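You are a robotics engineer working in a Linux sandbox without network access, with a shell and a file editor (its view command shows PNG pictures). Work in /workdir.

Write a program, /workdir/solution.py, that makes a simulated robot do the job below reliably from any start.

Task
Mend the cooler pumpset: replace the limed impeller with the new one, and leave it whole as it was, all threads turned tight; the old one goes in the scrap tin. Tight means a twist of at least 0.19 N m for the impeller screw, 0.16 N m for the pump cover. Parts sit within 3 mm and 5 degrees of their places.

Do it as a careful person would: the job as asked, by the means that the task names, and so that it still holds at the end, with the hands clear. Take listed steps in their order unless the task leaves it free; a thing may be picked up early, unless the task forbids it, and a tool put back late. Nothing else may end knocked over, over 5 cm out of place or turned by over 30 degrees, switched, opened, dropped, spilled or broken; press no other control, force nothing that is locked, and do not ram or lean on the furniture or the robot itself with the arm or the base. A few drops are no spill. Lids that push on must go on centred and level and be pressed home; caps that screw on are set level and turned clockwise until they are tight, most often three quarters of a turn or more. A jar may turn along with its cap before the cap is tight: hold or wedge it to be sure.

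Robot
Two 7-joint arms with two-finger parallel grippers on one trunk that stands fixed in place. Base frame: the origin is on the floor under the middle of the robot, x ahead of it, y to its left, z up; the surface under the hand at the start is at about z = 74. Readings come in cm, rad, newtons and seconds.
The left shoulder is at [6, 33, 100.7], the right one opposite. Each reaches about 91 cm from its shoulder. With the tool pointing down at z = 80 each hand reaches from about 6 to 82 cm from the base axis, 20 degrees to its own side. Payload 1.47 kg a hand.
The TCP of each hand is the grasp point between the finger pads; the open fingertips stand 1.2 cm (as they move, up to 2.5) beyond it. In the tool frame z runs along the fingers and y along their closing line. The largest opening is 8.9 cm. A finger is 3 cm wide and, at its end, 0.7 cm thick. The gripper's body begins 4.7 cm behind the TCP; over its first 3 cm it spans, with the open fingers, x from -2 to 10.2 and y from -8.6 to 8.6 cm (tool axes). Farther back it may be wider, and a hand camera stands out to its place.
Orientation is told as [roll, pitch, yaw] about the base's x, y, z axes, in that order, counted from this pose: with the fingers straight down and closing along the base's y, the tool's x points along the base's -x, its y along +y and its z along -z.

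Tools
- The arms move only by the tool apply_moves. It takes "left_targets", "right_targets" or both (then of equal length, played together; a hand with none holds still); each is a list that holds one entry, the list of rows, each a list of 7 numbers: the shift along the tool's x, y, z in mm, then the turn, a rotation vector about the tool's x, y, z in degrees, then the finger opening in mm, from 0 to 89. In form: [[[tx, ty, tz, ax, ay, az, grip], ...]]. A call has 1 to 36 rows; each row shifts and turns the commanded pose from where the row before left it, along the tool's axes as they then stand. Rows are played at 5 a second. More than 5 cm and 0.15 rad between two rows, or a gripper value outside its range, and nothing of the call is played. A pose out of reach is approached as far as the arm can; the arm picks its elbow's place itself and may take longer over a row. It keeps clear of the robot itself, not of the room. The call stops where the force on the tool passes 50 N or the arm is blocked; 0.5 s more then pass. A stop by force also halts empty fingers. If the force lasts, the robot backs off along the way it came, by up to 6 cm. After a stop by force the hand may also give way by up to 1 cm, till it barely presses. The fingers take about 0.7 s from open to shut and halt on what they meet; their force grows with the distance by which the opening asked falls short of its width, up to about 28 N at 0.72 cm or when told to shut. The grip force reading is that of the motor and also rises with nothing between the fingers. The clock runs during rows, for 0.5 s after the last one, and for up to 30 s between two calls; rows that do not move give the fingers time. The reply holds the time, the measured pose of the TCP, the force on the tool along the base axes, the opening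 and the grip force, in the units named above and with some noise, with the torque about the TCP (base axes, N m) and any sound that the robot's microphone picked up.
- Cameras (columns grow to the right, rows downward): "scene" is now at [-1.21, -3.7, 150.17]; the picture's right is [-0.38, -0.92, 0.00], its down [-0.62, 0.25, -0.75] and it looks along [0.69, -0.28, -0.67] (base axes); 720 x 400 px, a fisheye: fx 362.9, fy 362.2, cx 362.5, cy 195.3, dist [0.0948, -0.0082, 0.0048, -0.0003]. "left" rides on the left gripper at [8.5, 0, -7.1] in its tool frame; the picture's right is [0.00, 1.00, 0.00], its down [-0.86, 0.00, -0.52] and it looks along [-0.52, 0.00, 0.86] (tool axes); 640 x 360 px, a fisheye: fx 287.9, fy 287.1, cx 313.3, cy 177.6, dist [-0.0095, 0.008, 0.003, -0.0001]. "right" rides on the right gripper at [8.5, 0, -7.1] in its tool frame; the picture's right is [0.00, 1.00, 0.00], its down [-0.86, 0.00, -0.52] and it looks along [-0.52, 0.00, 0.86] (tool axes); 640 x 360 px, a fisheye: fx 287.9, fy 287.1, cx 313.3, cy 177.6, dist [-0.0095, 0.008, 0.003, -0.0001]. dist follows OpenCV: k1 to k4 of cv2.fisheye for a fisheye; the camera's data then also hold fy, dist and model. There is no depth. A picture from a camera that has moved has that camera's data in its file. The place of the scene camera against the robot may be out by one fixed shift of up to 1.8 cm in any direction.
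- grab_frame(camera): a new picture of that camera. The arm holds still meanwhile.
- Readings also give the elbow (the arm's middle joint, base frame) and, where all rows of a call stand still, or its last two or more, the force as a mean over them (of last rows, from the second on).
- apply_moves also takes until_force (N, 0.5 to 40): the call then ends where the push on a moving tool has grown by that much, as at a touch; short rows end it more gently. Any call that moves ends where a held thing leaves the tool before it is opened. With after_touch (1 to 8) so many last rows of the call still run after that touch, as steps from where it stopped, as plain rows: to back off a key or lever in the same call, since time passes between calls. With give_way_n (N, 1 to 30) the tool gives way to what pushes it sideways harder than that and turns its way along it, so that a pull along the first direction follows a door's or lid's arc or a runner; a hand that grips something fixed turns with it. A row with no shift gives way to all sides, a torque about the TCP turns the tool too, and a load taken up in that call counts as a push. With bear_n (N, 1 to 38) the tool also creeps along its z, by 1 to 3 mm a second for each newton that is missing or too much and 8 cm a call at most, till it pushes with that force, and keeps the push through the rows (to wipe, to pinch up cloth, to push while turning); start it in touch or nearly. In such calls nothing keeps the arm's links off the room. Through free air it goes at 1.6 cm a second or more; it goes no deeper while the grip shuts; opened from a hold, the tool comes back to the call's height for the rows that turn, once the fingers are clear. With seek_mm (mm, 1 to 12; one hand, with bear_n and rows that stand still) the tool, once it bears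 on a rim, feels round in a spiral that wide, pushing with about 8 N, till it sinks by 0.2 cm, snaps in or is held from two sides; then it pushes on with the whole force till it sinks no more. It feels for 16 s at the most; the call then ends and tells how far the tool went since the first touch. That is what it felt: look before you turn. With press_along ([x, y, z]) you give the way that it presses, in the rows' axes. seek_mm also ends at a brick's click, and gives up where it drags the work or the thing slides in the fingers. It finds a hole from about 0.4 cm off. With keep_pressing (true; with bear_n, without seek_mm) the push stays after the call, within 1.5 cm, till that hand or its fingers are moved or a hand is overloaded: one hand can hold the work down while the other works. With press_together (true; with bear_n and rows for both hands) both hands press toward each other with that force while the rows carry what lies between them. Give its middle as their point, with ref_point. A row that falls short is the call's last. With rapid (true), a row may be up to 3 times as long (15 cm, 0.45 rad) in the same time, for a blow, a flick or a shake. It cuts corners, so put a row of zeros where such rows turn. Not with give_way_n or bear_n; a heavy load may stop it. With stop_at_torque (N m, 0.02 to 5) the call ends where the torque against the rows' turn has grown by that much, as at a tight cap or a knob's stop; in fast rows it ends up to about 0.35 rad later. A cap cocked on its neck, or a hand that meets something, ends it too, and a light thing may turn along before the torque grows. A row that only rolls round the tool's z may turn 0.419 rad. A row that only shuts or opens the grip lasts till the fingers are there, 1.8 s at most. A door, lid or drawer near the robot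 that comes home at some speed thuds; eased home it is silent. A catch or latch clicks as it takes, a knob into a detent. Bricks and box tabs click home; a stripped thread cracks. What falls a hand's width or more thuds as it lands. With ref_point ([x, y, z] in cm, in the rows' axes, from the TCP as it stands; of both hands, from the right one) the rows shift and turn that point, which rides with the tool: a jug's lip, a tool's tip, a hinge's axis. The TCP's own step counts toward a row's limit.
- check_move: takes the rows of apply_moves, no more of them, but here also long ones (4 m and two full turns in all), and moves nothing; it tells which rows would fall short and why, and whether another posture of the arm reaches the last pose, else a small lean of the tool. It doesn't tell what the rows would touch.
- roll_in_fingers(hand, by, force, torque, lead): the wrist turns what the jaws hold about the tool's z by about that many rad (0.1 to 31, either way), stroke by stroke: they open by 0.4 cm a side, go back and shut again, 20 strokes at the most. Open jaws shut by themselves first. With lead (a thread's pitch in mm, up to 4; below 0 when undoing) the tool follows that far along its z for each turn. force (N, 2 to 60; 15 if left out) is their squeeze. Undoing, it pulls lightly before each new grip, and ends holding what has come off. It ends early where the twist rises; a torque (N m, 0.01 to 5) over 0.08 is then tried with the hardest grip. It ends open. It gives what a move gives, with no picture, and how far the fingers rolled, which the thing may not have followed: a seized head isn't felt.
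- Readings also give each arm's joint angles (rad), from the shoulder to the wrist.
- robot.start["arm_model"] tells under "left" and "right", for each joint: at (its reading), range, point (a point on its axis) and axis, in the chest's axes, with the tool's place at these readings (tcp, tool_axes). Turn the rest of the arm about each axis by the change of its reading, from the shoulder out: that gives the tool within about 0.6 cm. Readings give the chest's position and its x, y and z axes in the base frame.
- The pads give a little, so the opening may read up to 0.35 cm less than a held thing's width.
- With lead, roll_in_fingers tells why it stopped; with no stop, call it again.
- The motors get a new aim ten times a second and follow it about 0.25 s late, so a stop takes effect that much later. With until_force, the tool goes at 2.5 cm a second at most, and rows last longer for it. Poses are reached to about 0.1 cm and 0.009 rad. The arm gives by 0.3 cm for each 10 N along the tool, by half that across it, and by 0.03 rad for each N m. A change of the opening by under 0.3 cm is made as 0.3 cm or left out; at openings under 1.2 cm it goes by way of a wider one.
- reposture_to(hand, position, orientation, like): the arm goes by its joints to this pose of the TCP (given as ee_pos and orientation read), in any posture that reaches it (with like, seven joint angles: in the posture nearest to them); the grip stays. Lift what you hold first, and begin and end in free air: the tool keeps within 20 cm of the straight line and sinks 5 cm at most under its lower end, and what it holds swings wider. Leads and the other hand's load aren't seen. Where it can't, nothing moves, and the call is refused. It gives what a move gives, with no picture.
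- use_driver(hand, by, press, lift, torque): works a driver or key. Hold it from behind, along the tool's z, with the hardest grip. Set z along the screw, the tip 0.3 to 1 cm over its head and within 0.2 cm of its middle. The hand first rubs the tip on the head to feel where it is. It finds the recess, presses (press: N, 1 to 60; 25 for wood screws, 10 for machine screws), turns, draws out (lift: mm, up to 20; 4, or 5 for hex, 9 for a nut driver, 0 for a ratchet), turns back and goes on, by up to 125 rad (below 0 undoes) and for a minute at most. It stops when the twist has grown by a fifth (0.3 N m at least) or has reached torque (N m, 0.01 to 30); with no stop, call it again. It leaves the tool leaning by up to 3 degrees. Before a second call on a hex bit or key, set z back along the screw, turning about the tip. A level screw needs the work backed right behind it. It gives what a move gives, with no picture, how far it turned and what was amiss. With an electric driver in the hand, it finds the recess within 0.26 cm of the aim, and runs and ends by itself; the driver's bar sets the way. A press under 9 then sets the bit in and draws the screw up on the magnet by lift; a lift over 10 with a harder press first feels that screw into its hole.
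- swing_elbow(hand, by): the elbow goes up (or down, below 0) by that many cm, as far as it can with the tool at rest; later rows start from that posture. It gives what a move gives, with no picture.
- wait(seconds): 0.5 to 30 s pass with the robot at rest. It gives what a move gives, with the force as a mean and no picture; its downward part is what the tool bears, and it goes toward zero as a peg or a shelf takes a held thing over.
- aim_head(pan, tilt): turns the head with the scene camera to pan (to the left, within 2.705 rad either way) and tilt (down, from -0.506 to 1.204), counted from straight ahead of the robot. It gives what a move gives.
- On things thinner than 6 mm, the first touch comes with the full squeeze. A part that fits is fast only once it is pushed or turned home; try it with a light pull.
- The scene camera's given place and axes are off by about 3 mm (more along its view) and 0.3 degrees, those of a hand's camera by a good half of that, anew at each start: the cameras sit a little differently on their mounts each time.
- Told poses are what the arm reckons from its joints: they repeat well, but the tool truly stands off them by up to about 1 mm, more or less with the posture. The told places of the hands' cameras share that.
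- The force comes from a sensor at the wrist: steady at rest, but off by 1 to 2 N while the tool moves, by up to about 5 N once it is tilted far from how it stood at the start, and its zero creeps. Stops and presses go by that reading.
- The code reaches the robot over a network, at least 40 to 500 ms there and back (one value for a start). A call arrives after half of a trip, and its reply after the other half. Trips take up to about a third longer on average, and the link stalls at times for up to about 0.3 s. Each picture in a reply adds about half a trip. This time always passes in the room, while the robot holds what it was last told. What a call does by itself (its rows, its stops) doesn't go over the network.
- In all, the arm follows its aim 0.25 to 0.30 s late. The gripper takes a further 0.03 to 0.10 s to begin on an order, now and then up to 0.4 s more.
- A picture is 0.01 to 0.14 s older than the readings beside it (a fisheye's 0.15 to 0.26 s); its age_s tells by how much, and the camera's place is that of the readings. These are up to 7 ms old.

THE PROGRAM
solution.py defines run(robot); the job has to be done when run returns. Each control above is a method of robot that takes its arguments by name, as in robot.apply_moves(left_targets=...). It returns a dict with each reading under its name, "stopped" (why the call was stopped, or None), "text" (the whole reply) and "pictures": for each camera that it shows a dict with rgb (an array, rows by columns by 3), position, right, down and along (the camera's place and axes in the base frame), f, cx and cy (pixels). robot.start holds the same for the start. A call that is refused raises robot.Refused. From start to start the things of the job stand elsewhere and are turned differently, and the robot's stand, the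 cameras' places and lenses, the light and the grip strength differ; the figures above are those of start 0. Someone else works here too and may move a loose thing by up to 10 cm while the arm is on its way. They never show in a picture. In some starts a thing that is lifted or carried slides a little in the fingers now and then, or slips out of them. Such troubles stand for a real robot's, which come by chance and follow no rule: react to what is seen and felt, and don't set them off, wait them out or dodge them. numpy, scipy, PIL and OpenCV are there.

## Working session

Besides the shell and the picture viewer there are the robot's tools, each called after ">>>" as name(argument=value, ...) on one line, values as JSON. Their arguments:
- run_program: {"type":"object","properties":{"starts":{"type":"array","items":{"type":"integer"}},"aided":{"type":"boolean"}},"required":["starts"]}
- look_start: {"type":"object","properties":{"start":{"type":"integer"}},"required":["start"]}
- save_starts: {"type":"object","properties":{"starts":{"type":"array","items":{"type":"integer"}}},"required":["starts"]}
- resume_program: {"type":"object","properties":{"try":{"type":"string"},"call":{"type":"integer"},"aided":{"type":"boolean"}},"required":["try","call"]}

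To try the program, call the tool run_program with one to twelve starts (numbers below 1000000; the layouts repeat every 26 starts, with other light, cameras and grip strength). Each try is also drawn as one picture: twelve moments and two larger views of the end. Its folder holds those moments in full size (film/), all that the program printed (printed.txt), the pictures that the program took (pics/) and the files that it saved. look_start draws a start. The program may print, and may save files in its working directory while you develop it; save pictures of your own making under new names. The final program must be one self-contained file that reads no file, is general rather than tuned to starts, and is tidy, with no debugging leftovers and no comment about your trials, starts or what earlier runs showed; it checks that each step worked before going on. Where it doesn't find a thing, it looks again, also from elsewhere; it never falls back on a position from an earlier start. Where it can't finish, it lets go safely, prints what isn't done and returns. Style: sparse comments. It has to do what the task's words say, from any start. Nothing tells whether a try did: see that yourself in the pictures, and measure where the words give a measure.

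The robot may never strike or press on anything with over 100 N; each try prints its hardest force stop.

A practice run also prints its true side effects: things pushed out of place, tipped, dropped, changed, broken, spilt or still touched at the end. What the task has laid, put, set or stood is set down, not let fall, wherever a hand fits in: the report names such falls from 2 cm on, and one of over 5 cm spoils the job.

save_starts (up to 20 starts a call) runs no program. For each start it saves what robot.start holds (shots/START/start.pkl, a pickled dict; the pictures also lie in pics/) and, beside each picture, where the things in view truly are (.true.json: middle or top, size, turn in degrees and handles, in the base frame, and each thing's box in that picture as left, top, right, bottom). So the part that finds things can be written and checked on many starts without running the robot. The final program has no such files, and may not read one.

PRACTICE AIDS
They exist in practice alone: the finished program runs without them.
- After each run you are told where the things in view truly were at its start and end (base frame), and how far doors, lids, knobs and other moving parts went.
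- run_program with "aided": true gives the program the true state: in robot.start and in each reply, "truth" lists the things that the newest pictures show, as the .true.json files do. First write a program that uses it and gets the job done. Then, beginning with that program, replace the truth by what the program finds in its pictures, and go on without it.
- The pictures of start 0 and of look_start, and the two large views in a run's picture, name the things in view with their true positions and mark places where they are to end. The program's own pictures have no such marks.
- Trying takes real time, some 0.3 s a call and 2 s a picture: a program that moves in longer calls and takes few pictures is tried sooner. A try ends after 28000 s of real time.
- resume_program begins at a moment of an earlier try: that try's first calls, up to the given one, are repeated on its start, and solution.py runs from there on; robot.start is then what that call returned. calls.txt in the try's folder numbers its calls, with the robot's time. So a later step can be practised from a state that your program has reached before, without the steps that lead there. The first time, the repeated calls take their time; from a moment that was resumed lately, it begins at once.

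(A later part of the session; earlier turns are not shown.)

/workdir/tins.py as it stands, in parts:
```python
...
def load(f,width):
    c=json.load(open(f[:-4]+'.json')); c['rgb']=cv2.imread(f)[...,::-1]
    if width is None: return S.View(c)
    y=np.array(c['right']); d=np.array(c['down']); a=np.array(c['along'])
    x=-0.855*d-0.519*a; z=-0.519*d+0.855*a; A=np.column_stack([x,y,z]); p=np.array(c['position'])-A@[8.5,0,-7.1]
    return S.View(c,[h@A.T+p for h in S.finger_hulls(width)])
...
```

View /workdir/v/ends.png

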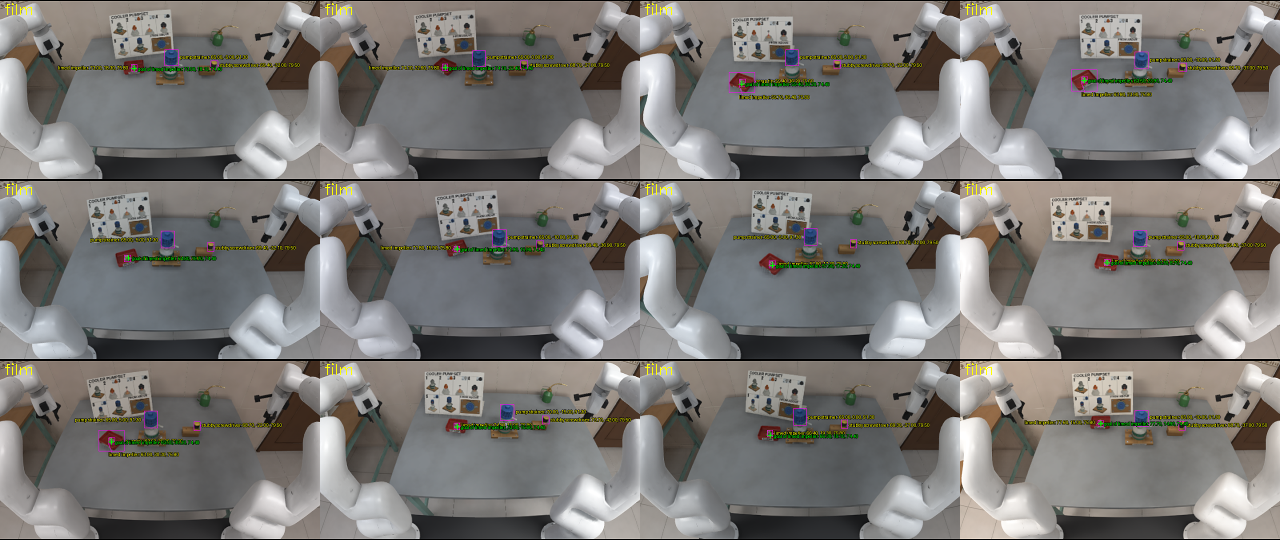

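View /workdir/runs/041_start456/film.png

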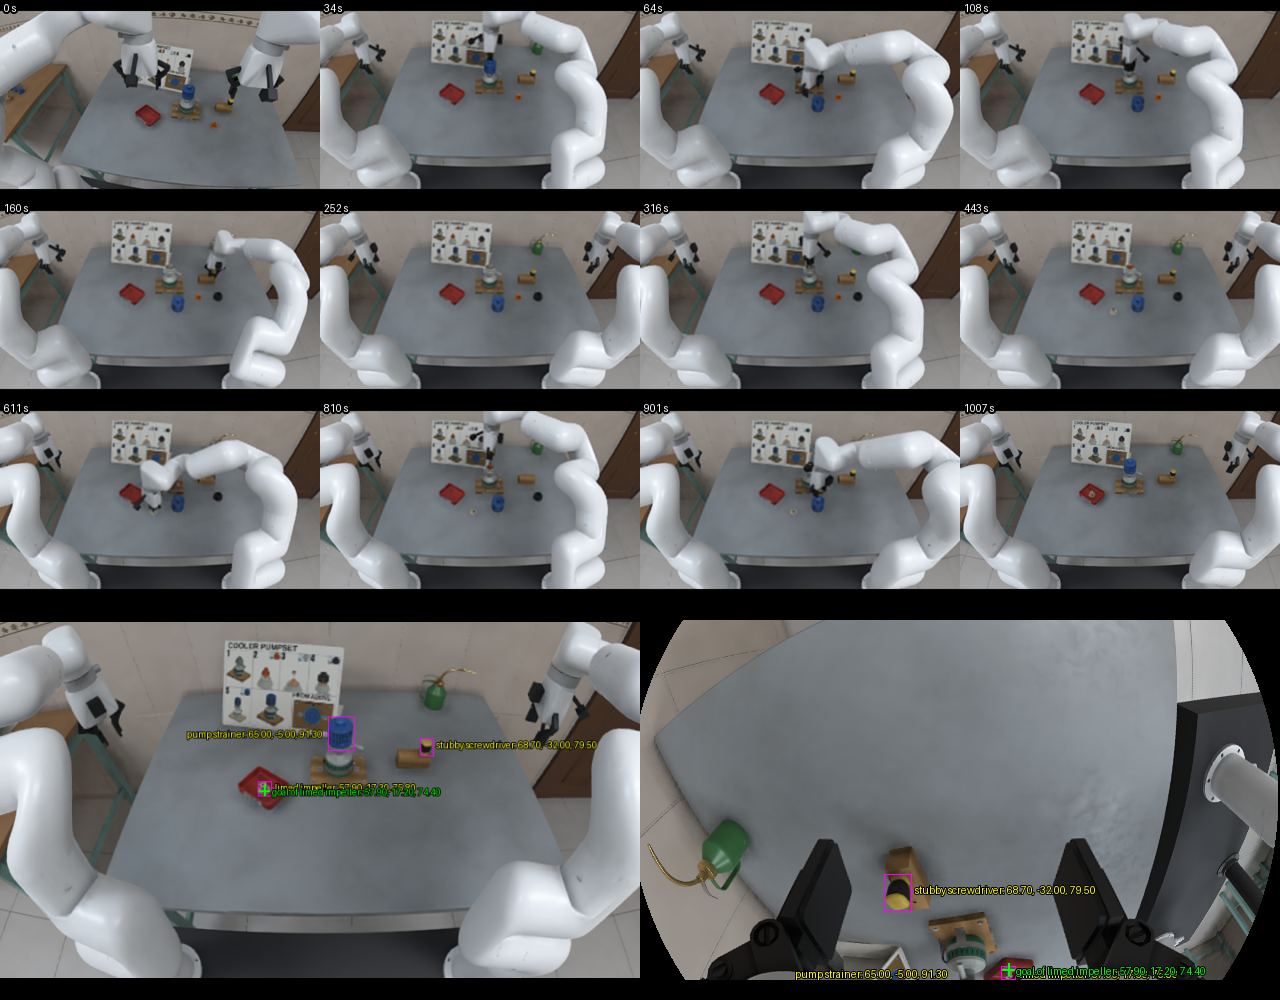

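```bash
cd /workdir && ls runs/041_start456/pics | grep png | tr '\n' ' '; echo; head -40 runs/041_start456/calls.txt | cut -c1-200; cat mont.py; ls runs | tr '\n' ' ' | cut -c1-3000
```

```text
000_left.png 000_right.png 000_scene.png 005_scene.png 006_left.png 007_right.png 015_right.png 037_right.png 039_right.png 042_right.png 044_right.png 047_right.png 049_right.png 077_right.png 108_right.png 110_right.png 114_left.png 116_left.png 172_right.png 185_right.png 195_right.png 197_right.png 199_right.png 201_right.png 203_right.png 207_left.png 209_left.png 211_left.png 213_left.png 216_left.png 226_left.png 228_left.png 230_left.png 232_left.png 234_left.png 236_left.png 247_left.png 249_left.png 251_left.png 253_left.png 255_left.png 257_left.png 269_right.png 325_right.png 340_right.png 365_right.png 388_right.png 403_left.png 410_left.png 412_left.png 415_right.png 417_right.png 420_left.png 425_left.png 431_left.png 432_left.png 
1 2.0 s reposture_to
2 4.2 s reposture_to
3 5.5 s aim_head
4 5.7 s grab_frame
5 6.1 s grab_frame
6 6.4 s grab_frame
7 16.5 s reposture_to
8 19.3 s apply_moves
9 23.2 s reposture_to
10 28.4 s apply_moves
11 28.6 s grab_frame
12 30.7 s apply_moves
13 33.3 s apply_moves
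14 34.3 s apply_moves
15 35.8 s apply_moves
16 37.3 s apply_moves
17 38.6 s apply_moves
18 42.0 s apply_moves
19 44.5 s apply_moves
20 45.4 s apply_moves
21 47.0 s apply_moves
22 49.8 s apply_moves
23 50.9 s apply_moves
24 53.0 s apply_moves
25 56.5 s apply_moves
26 61.4 s apply_moves
27 64.4 s apply_moves
28 64.6 s grab_frame
29 68.2 s apply_moves
30 68.5 s grab_frame
31 71.3 s apply_moves
32 71.5 s grab_frame
33 75.5 s apply_moves
34 75.7 s grab_frame
35 78.3 s apply_moves
36 78.5 s grab_frame
37 81.8 s apply_moves
38 82.0 s grab_frame
39 87.2 s apply_moves
40 89.3 s apply_moves
import sys,cv2,numpy as np
# usage: mont.py out scale cols rot(0/1) files[:x0,y0,x1,y1]...
out,sc,cols,rot=sys.argv[1],float(sys.argv[2]),int(sys.argv[3]),int(sys.argv[4])
ims=[]
for a in sys.argv[5:]:
    f,_,c=a.partition(':')
    im=cv2.imread(f)
    if c:
        x0,y0,x1,y1=map(int,c.split(',')); im=im[y0:y1,x0:x1]
    if rot: im=im[::-1,::-1]
    im=cv2.resize(im,None,fx=sc,fy=sc,interpolation=cv2.INTER_CUBIC)
    cv2.putText(im,f.split('/')[-1][:-4],(4,14),0,0.5,(0,255,255),1)
    ims.append(im)
h=max(i.shape[0] for i in ims); w=max(i.shape[1] for i in ims)
rows=-(-len(ims)//cols)
W=np.zeros((rows*h,cols*w,3),np.uint8)
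for k,i in enumerate(ims): W[k//cols*h:k//cols*h+i.shape[0],k%cols*w:k%cols*w+i.shape[1]]=i
cv2.imwrite(out,W)
003_start0 004_start0 005_start0 006_start0 007_start0 008_start0 009_start0 010_start0 011_start0 012_start0 013_start0 014_start0 015_start0 016_start0 017_start1 017_start4 018_start0 018_start10 018_start12 018_start13 018_start16 018_start17 018_start19 018_start2 018_start21 018_start4 018_start8 018_start9 019_start0 019_start12 019_start13 019_start16 019_start17 019_start19 019_start21 019_start23 019_start4 019_start6 019_start8 019_start9 020_start0 020_start1 020_start17 020_start24 020_start4 020_start9 021_start260 021_start262 021_start264 021_start267 021_start268 021_start270 021_start273 021_start276 021_start277 021_start279 021_start281 021_start283 022_start286 022_start287 022_start290 022_start292 022_start295 022_start296 022_start302 022_start303 022_start310 022_start316 022_start322 022_start328 023_start338 023_start342 023_start345 023_start347 023_start350 023_start351 023_start354 023_start355 023_start357 023_start359 023_start360 023_start362 024_start2 026_start364 026_start365 026_start366 026_start368 026_start371 026_start372 026_start375 026_start376 026_start378 026_start381 026_start384 026_start389 027_start364 027_start365 027_start366 027_start368 027_start371 027_start372 027_start375 027_start376 027_start378 027_start381 027_start384 027_start389 028_start364 029_start390 029_start391 029_start392 029_start393 029_start394 029_start395 029_start396 029_start397 029_start398 029_start399 029_start400 029_start401 030_start402 030_start403 030_start404 030_start405 030_start406 030_start407 030_start408 030_start409 030_start410 030_start411 030_start412 030_start413 031_start414 031_start415 031_start416 031_start417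 031_start418 031_start419 031_start420 031_start421 031_start422 031_start423 031_start424 031_start425 032_start414 032_start417 032_start419 032_start425 033_start395 033_start401 033_start405 033_start407 033_start417 033_start418 033_start420 033_start422 033_start423 033_start424 034_start365 034_start366 034_start372 034_start375 034_start378 034_start407 035_start365 036_start426 036_start427 036_start428 036_start429 036_start430 036_start431 036_start432 036_start433 036_start434 036_start435 036_start436 036_start437 037_start431 038_start426 039_start438 039_start439 039_start440 039_start441 039_start442 039_start443 039_start444 039_start445 039_start446 039_start447 039_start448 039_start449 040_start443 040_start445 040_start448 040_start449 041_start450 041_start451 041_start452 041_start453 041_start454 041_start455 041_start456 041_start457 041_start458 041_start459 041_start460 041_start461 
```

```bash
cd /workdir && cat runs/041_start456/printed.txt; echo ----; cat runs/041_start454/printed.txt; ls shots/0/pics; python3 - <<'E'
import json
for c in ['scene','right']:
    for t in json.load(open(f'/workdir/shots/0/pics/000_{c}.true.json'))['things']: print(c,t)
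E
```

```text
Trouble: the strainer slipped out of the fingers.
Trouble: the screw slipped out of the fingers.
Trouble: the fingers missed the limed impeller.
The pumpset is mended, and the limed impeller is in the scrap tin.
----
Trouble: the screwdriver slipped out of the fingers.
The pumpset is mended, and the limed impeller is in the scrap tin.
000_left.json
000_left.png
000_left.true.json
000_right.json
000_right.png
000_right.true.json
000_scene.json
000_scene.png
000_scene.true.json
scene {'name': 'new impeller', 'centre': [43.8, -19.0, 75.4], 'size': [3.7, 3.7, 2.8], 'yaw': -116.0, 'tilt': 0, 'foot_top_z': [74.0, 76.8], 'box': [340, 288, 356, 303]}
scene {'name': 'pump cover', 'centre': [65.0, -5.0, 90.6], 'size': [5.6, 5.6, 3.8], 'yaw': -90.0, 'tilt': 0, 'foot_top_z': [88.7, 92.5]}
scene {'name': 'pump strainer', 'centre': [65.0, -5.0, 91.3], 'size': [6.9, 6.9, 7.6], 'yaw': -90.0, 'tilt': 0, 'foot_top_z': [87.5, 95.1], 'box': [246, 191, 278, 227]}
scene {'name': 'kpump scrap', 'top': [58.8, 13.2, 74.4], 'size': [12.4, 9.4], 'yaw': -75.0}
right {'name': 'new impeller', 'centre': [43.8, -19.0, 75.4], 'size': [3.7, 3.7, 2.8], 'yaw': -116.0, 'tilt': 0, 'foot_top_z': [74.0, 76.8], 'box': [291, 115, 315, 138]}
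right {'name': 'pump cover', 'centre': [65.0, -5.0, 90.6], 'size': [5.6, 5.6, 3.8], 'yaw': -90.0, 'tilt': 0, 'foot_top_z': [88.7, 92.5], 'box': [370, 265, 400, 290]}
right {'name': 'pump strainer', 'centre': [65.0, -5.0, 91.3], 'size': [6.9, 6.9, 7.6], 'yaw': -90.0, 'tilt': 0, 'foot_top_z': [87.5, 95.1], 'box': [362, 256, 413, 312]}
right {'name': 'kpump scrap', 'top': [58.8, 13.2, 74.4], 'size': [12.4, 9.4], 'yaw': -75.0}
```

```bash
cd /workdir && P=runs/041_start456/pics; python3 mont.py v/str.png 2.2 3 0 $P/015_right.png:200,70,440,290 $P/044_right.png:200,70,440,290 $P/047_right.png:200,70,440,290 $P/049_right.png:200,70,440,290 $P/388_right.png:200,70,440,290 runs/041_start450/pics/015_right.png:200,70,440,290
```

```text
(no output)
```

View /workdir/v/str.png

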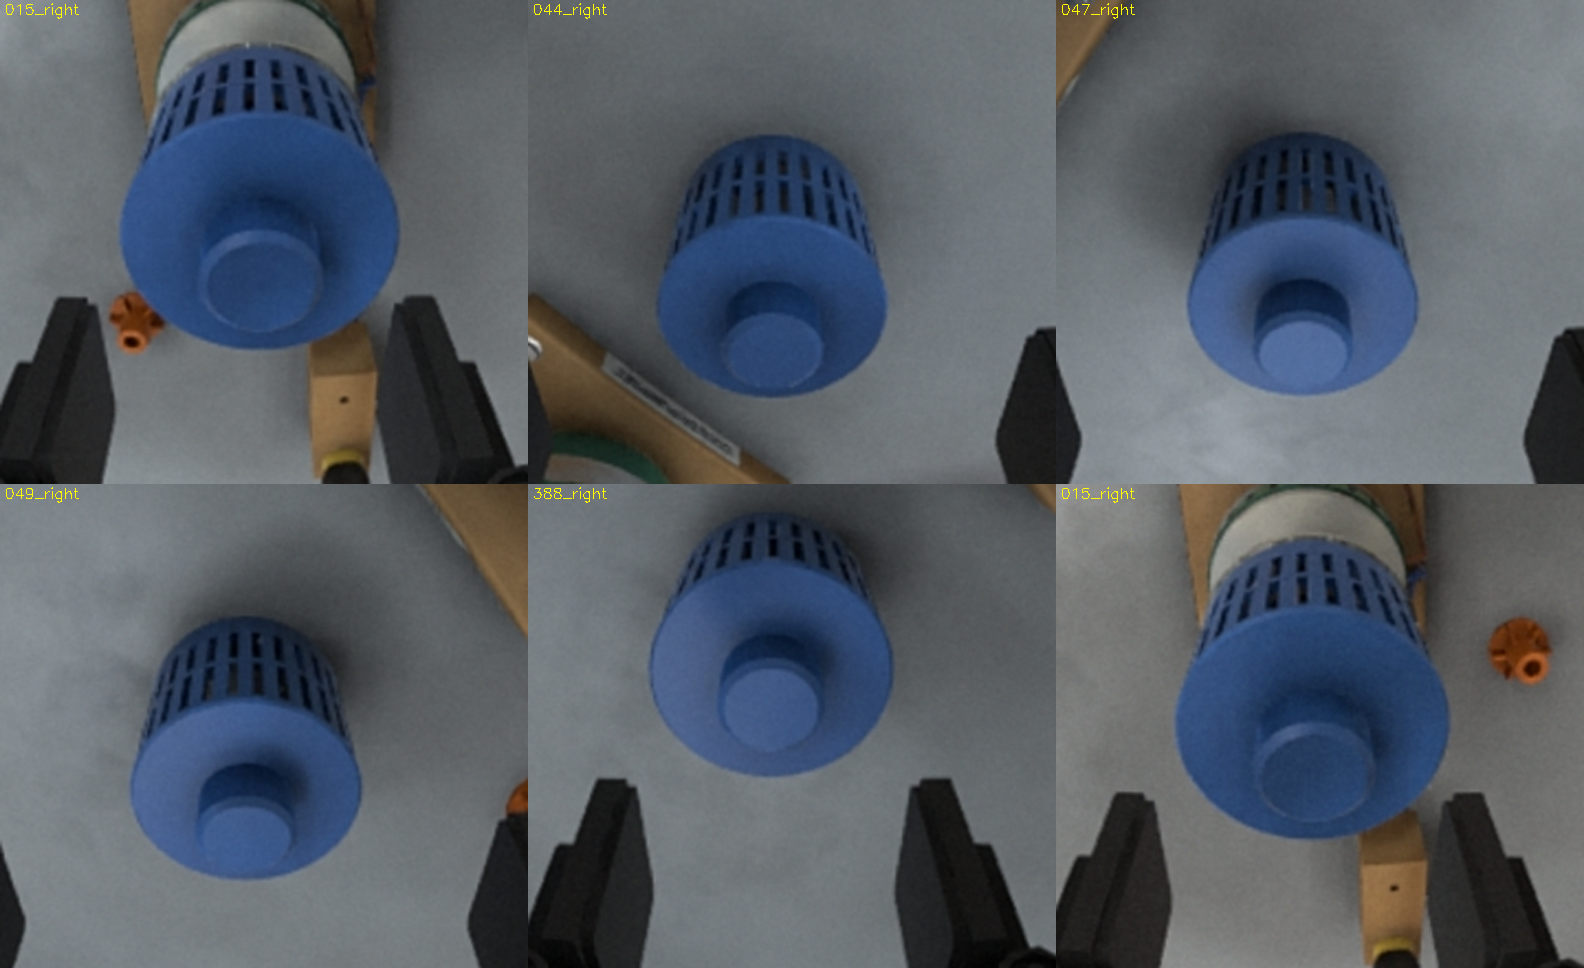

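```bash
cd /workdir && ls runs/041_start454/pics | grep png | tr '\n' ' '; echo; grep -n -i "driver\|grab" runs/041_start454/calls.txt | tr '\n' ';' | cut -c1-1500; echo; P=runs/041_start456/pics; python3 mont.py v/t456.png 0.62 4 0 $P/037_right.png $P/185_right.png $P/195_right.png $P/207_left.png $P/226_left.png $P/232_left.png $P/247_left.png $P/253_left.png $P/269_right.png $P/325_right.png $P/365_right.png $P/403_left.png $P/410_left.png $P/420_left.png $P/425_left.png $P/432_left.png
```

```text
000_left.png 000_right.png 000_scene.png 005_scene.png 006_left.png 007_right.png 015_right.png 061_right.png 077_right.png 080_right.png 082_right.png 085_right.png 087_right.png 089_right.png 092_right.png 119_right.png 122_right.png 125_left.png 128_left.png 181_right.png 189_right.png 203_right.png 253_right.png 268_right.png 294_right.png 317_right.png 333_left.png 338_left.png 343_left.png 344_left.png 
4:4 5.1 s grab_frame;5:5 5.3 s grab_frame;6:6 5.4 s grab_frame;11:11 26.9 s grab_frame;45:45 113.7 s grab_frame;59:59 132.7 s grab_frame;61:61 135.2 s grab_frame;63:63 137.7 s grab_frame;65:65 142.8 s grab_frame;67:67 145.3 s grab_frame;69:69 147.8 s grab_frame;71:71 154.4 s grab_frame;87:87 208.1 s use_driver;94:94 230.0 s grab_frame;96:96 233.7 s grab_frame;99:99 243.8 s grab_frame;101:101 247.5 s grab_frame;147:147 363.6 s grab_frame;155:155 382.3 s grab_frame;167:167 409.5 s grab_frame;213:213 524.6 s grab_frame;227:227 544.0 s grab_frame;243:243 591.0 s use_driver;251:251 617.5 s grab_frame;272:272 674.2 s grab_frame;287:287 714.7 s grab_frame;292:292 722.0 s grab_frame;297:297 730.8 s grab_frame;298:298 730.9 s grab_frame;
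```

View /workdir/v/t456.png

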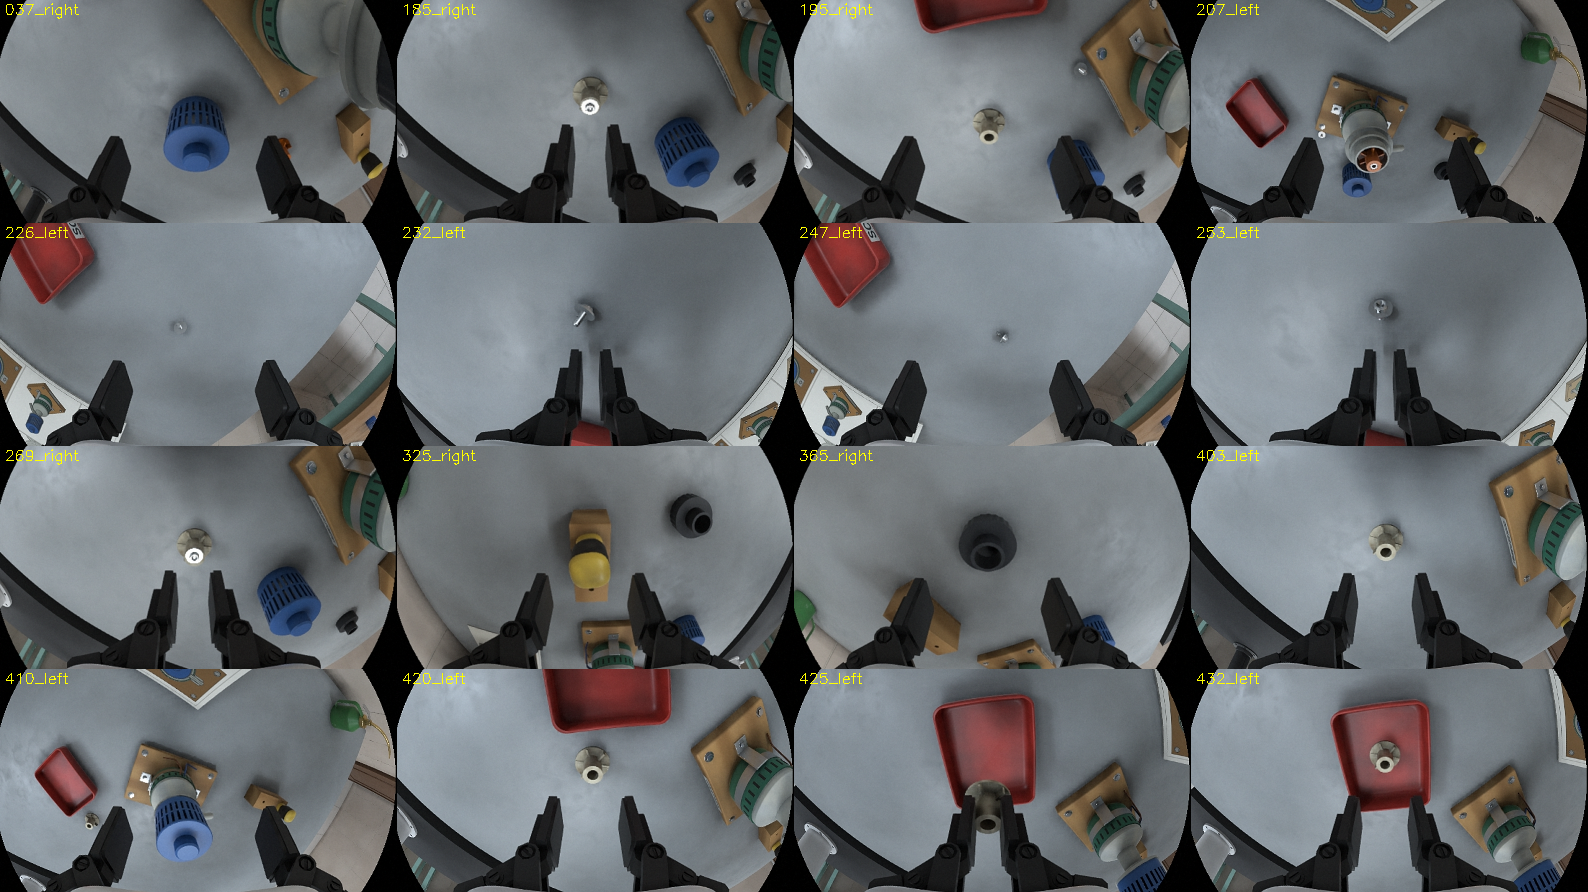

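View /workdir/runs/041_start454/film.png

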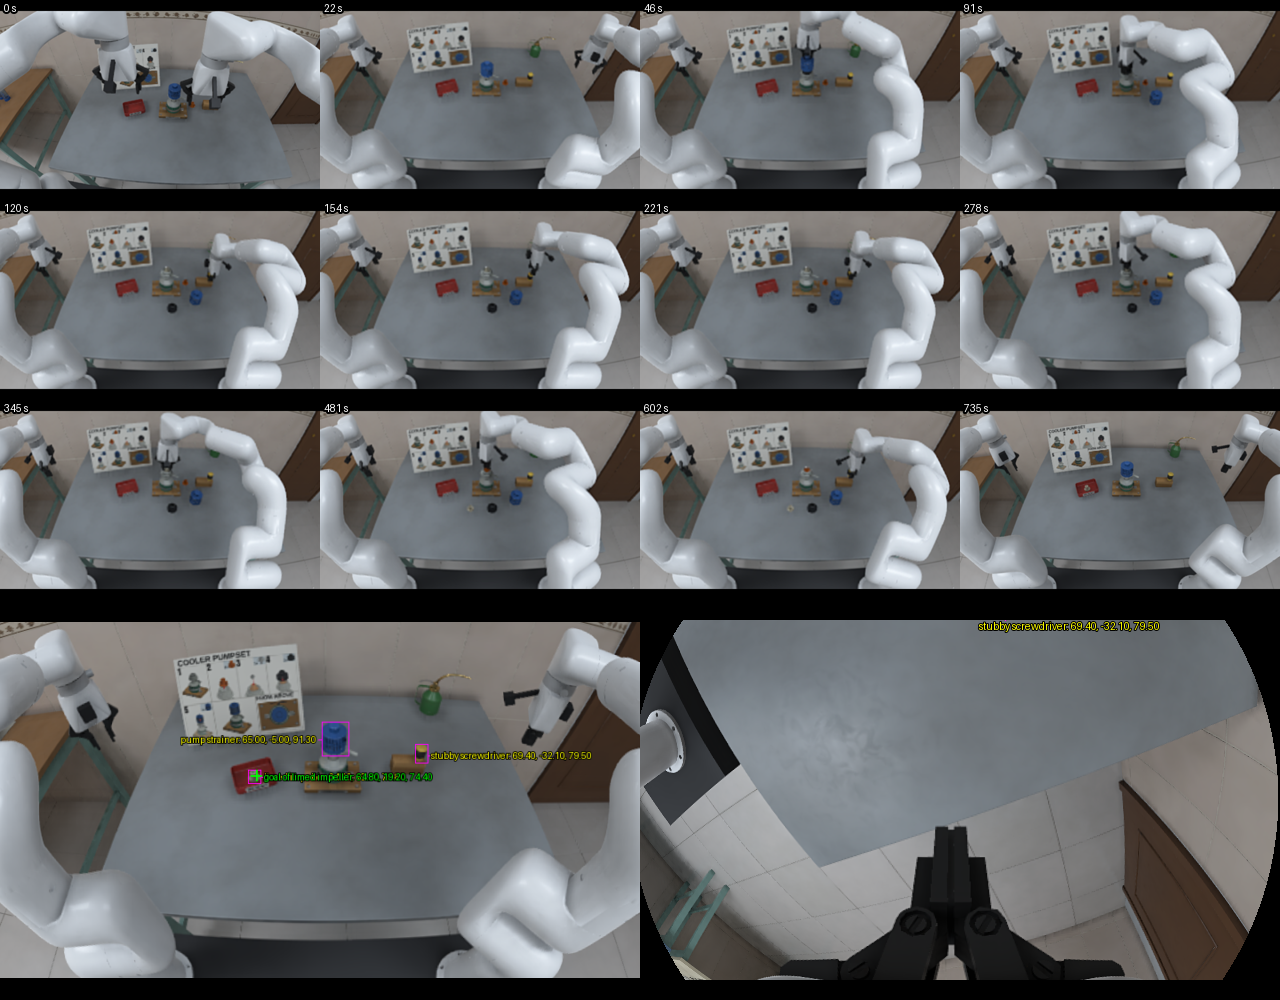

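```bash
cd /workdir && P=runs/041_start454/pics; python3 mont.py v/t454.png 0.8 3 0 $P/061_right.png $P/077_right.png $P/092_right.png; cmp solution.py runs/041_start461/solution.py && echo "solution.py = the tried file"; python3 -m py_compile solution.py && echo compiles; grep -n -i "open(\|pickle\|json\|truth\|log(\|imwrite\|sleep" solution.py; grep -n "print(" solution.py; grep -n "#" solution.py; for s in $(seq 450 461); do echo $s $(grep -c Trouble runs/041_start$s/printed.txt) $(tail -1 runs/041_start$s/printed.txt); done
```

```text
solution.py = the tried file
compiles
70:        self.tone, self.masks, self.compared = np.log(self.rgb.mean(2) + 0.05), {}, False
96:        old, new = np.log(cv2.warpPerspective(earlier.rgb, warp, self.seen.shape[::-1]) + 0.05), np.log(self.rgb + 0.05)
1585:                print(f'Trouble: {trouble}.')
1609:        print('Not done:', ', '.join(step.__name__.replace('_', ' ') for step in steps))
1611:        print('The pumpset is mended, and the limed impeller is in the scrap tin.')
165:    outline: list  # convex, as rings of radius and height
166:    look: tuple  # a colour and the rings that it fills
167:    middle: float = 0.0  # where it is gripped when it lies on its side
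168:    width: float = 0.0  # between the fingers, when it is gripped from above
169:    grip: float = 0.0  # height of the TCP then
171:    entry: float = 0.0  # how far it slides onto the pump
172:    rest: float = 0.0  # how much of that is thread
174:    least: float = 0.45  # the score from which it counts as found
175:    state: str = 'laid'  # or 'fitted', 'held', 'riding', 'lost'
177:    turned: float = 0.0  # by the hands, about the vertical
245:    # Radius, height, the angle between the surface's normal and the axis, and a weight: yellow above zero.
283:    LYING = 0.6  # about how high its middle is above what it lies on
331:            # Once it leans on its head it rocks onto it at a touch.
456:    REACH, SAFE_REACH = 64.4, 63.0  # the second leaves the arm room to give way at a touch
713:            # Near its highest yaw the arm swings its elbow out, and would twist round close by the shoulder.
987:            # The lowest corner of the fingers goes down to whatever the part lies on.
1000:                # A screw that is laid down with its head too low falls back onto it.
1099:            # It has to lie so that the right wrist can turn to it.
1334:            # It goes back turned as it came off.
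1498:                # A screw that slips over a bore is felt for there first.
450 0 The pumpset is mended, and the limed impeller is in the scrap tin.
451 0 The pumpset is mended, and the limed impeller is in the scrap tin.
452 0 The pumpset is mended, and the limed impeller is in the scrap tin.
453 0 The pumpset is mended, and the limed impeller is in the scrap tin.
454 1 The pumpset is mended, and the limed impeller is in the scrap tin.
455 0 The pumpset is mended, and the limed impeller is in the scrap tin.
456 3 The pumpset is mended, and the limed impeller is in the scrap tin.
457 0 The pumpset is mended, and the limed impeller is in the scrap tin.
458 0 The pumpset is mended, and the limed impeller is in the scrap tin.
459 0 The pumpset is mended, and the limed impeller is in the scrap tin.
460 0 The pumpset is mended, and the limed impeller is in the scrap tin.
461 0 The pumpset is mended, and the limed impeller is in the scrap tin.
```

View /workdir/v/t454.png

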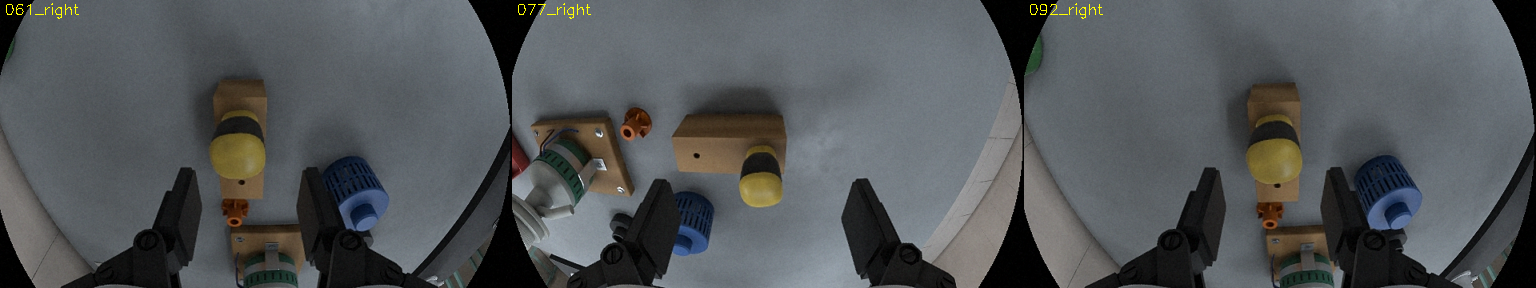

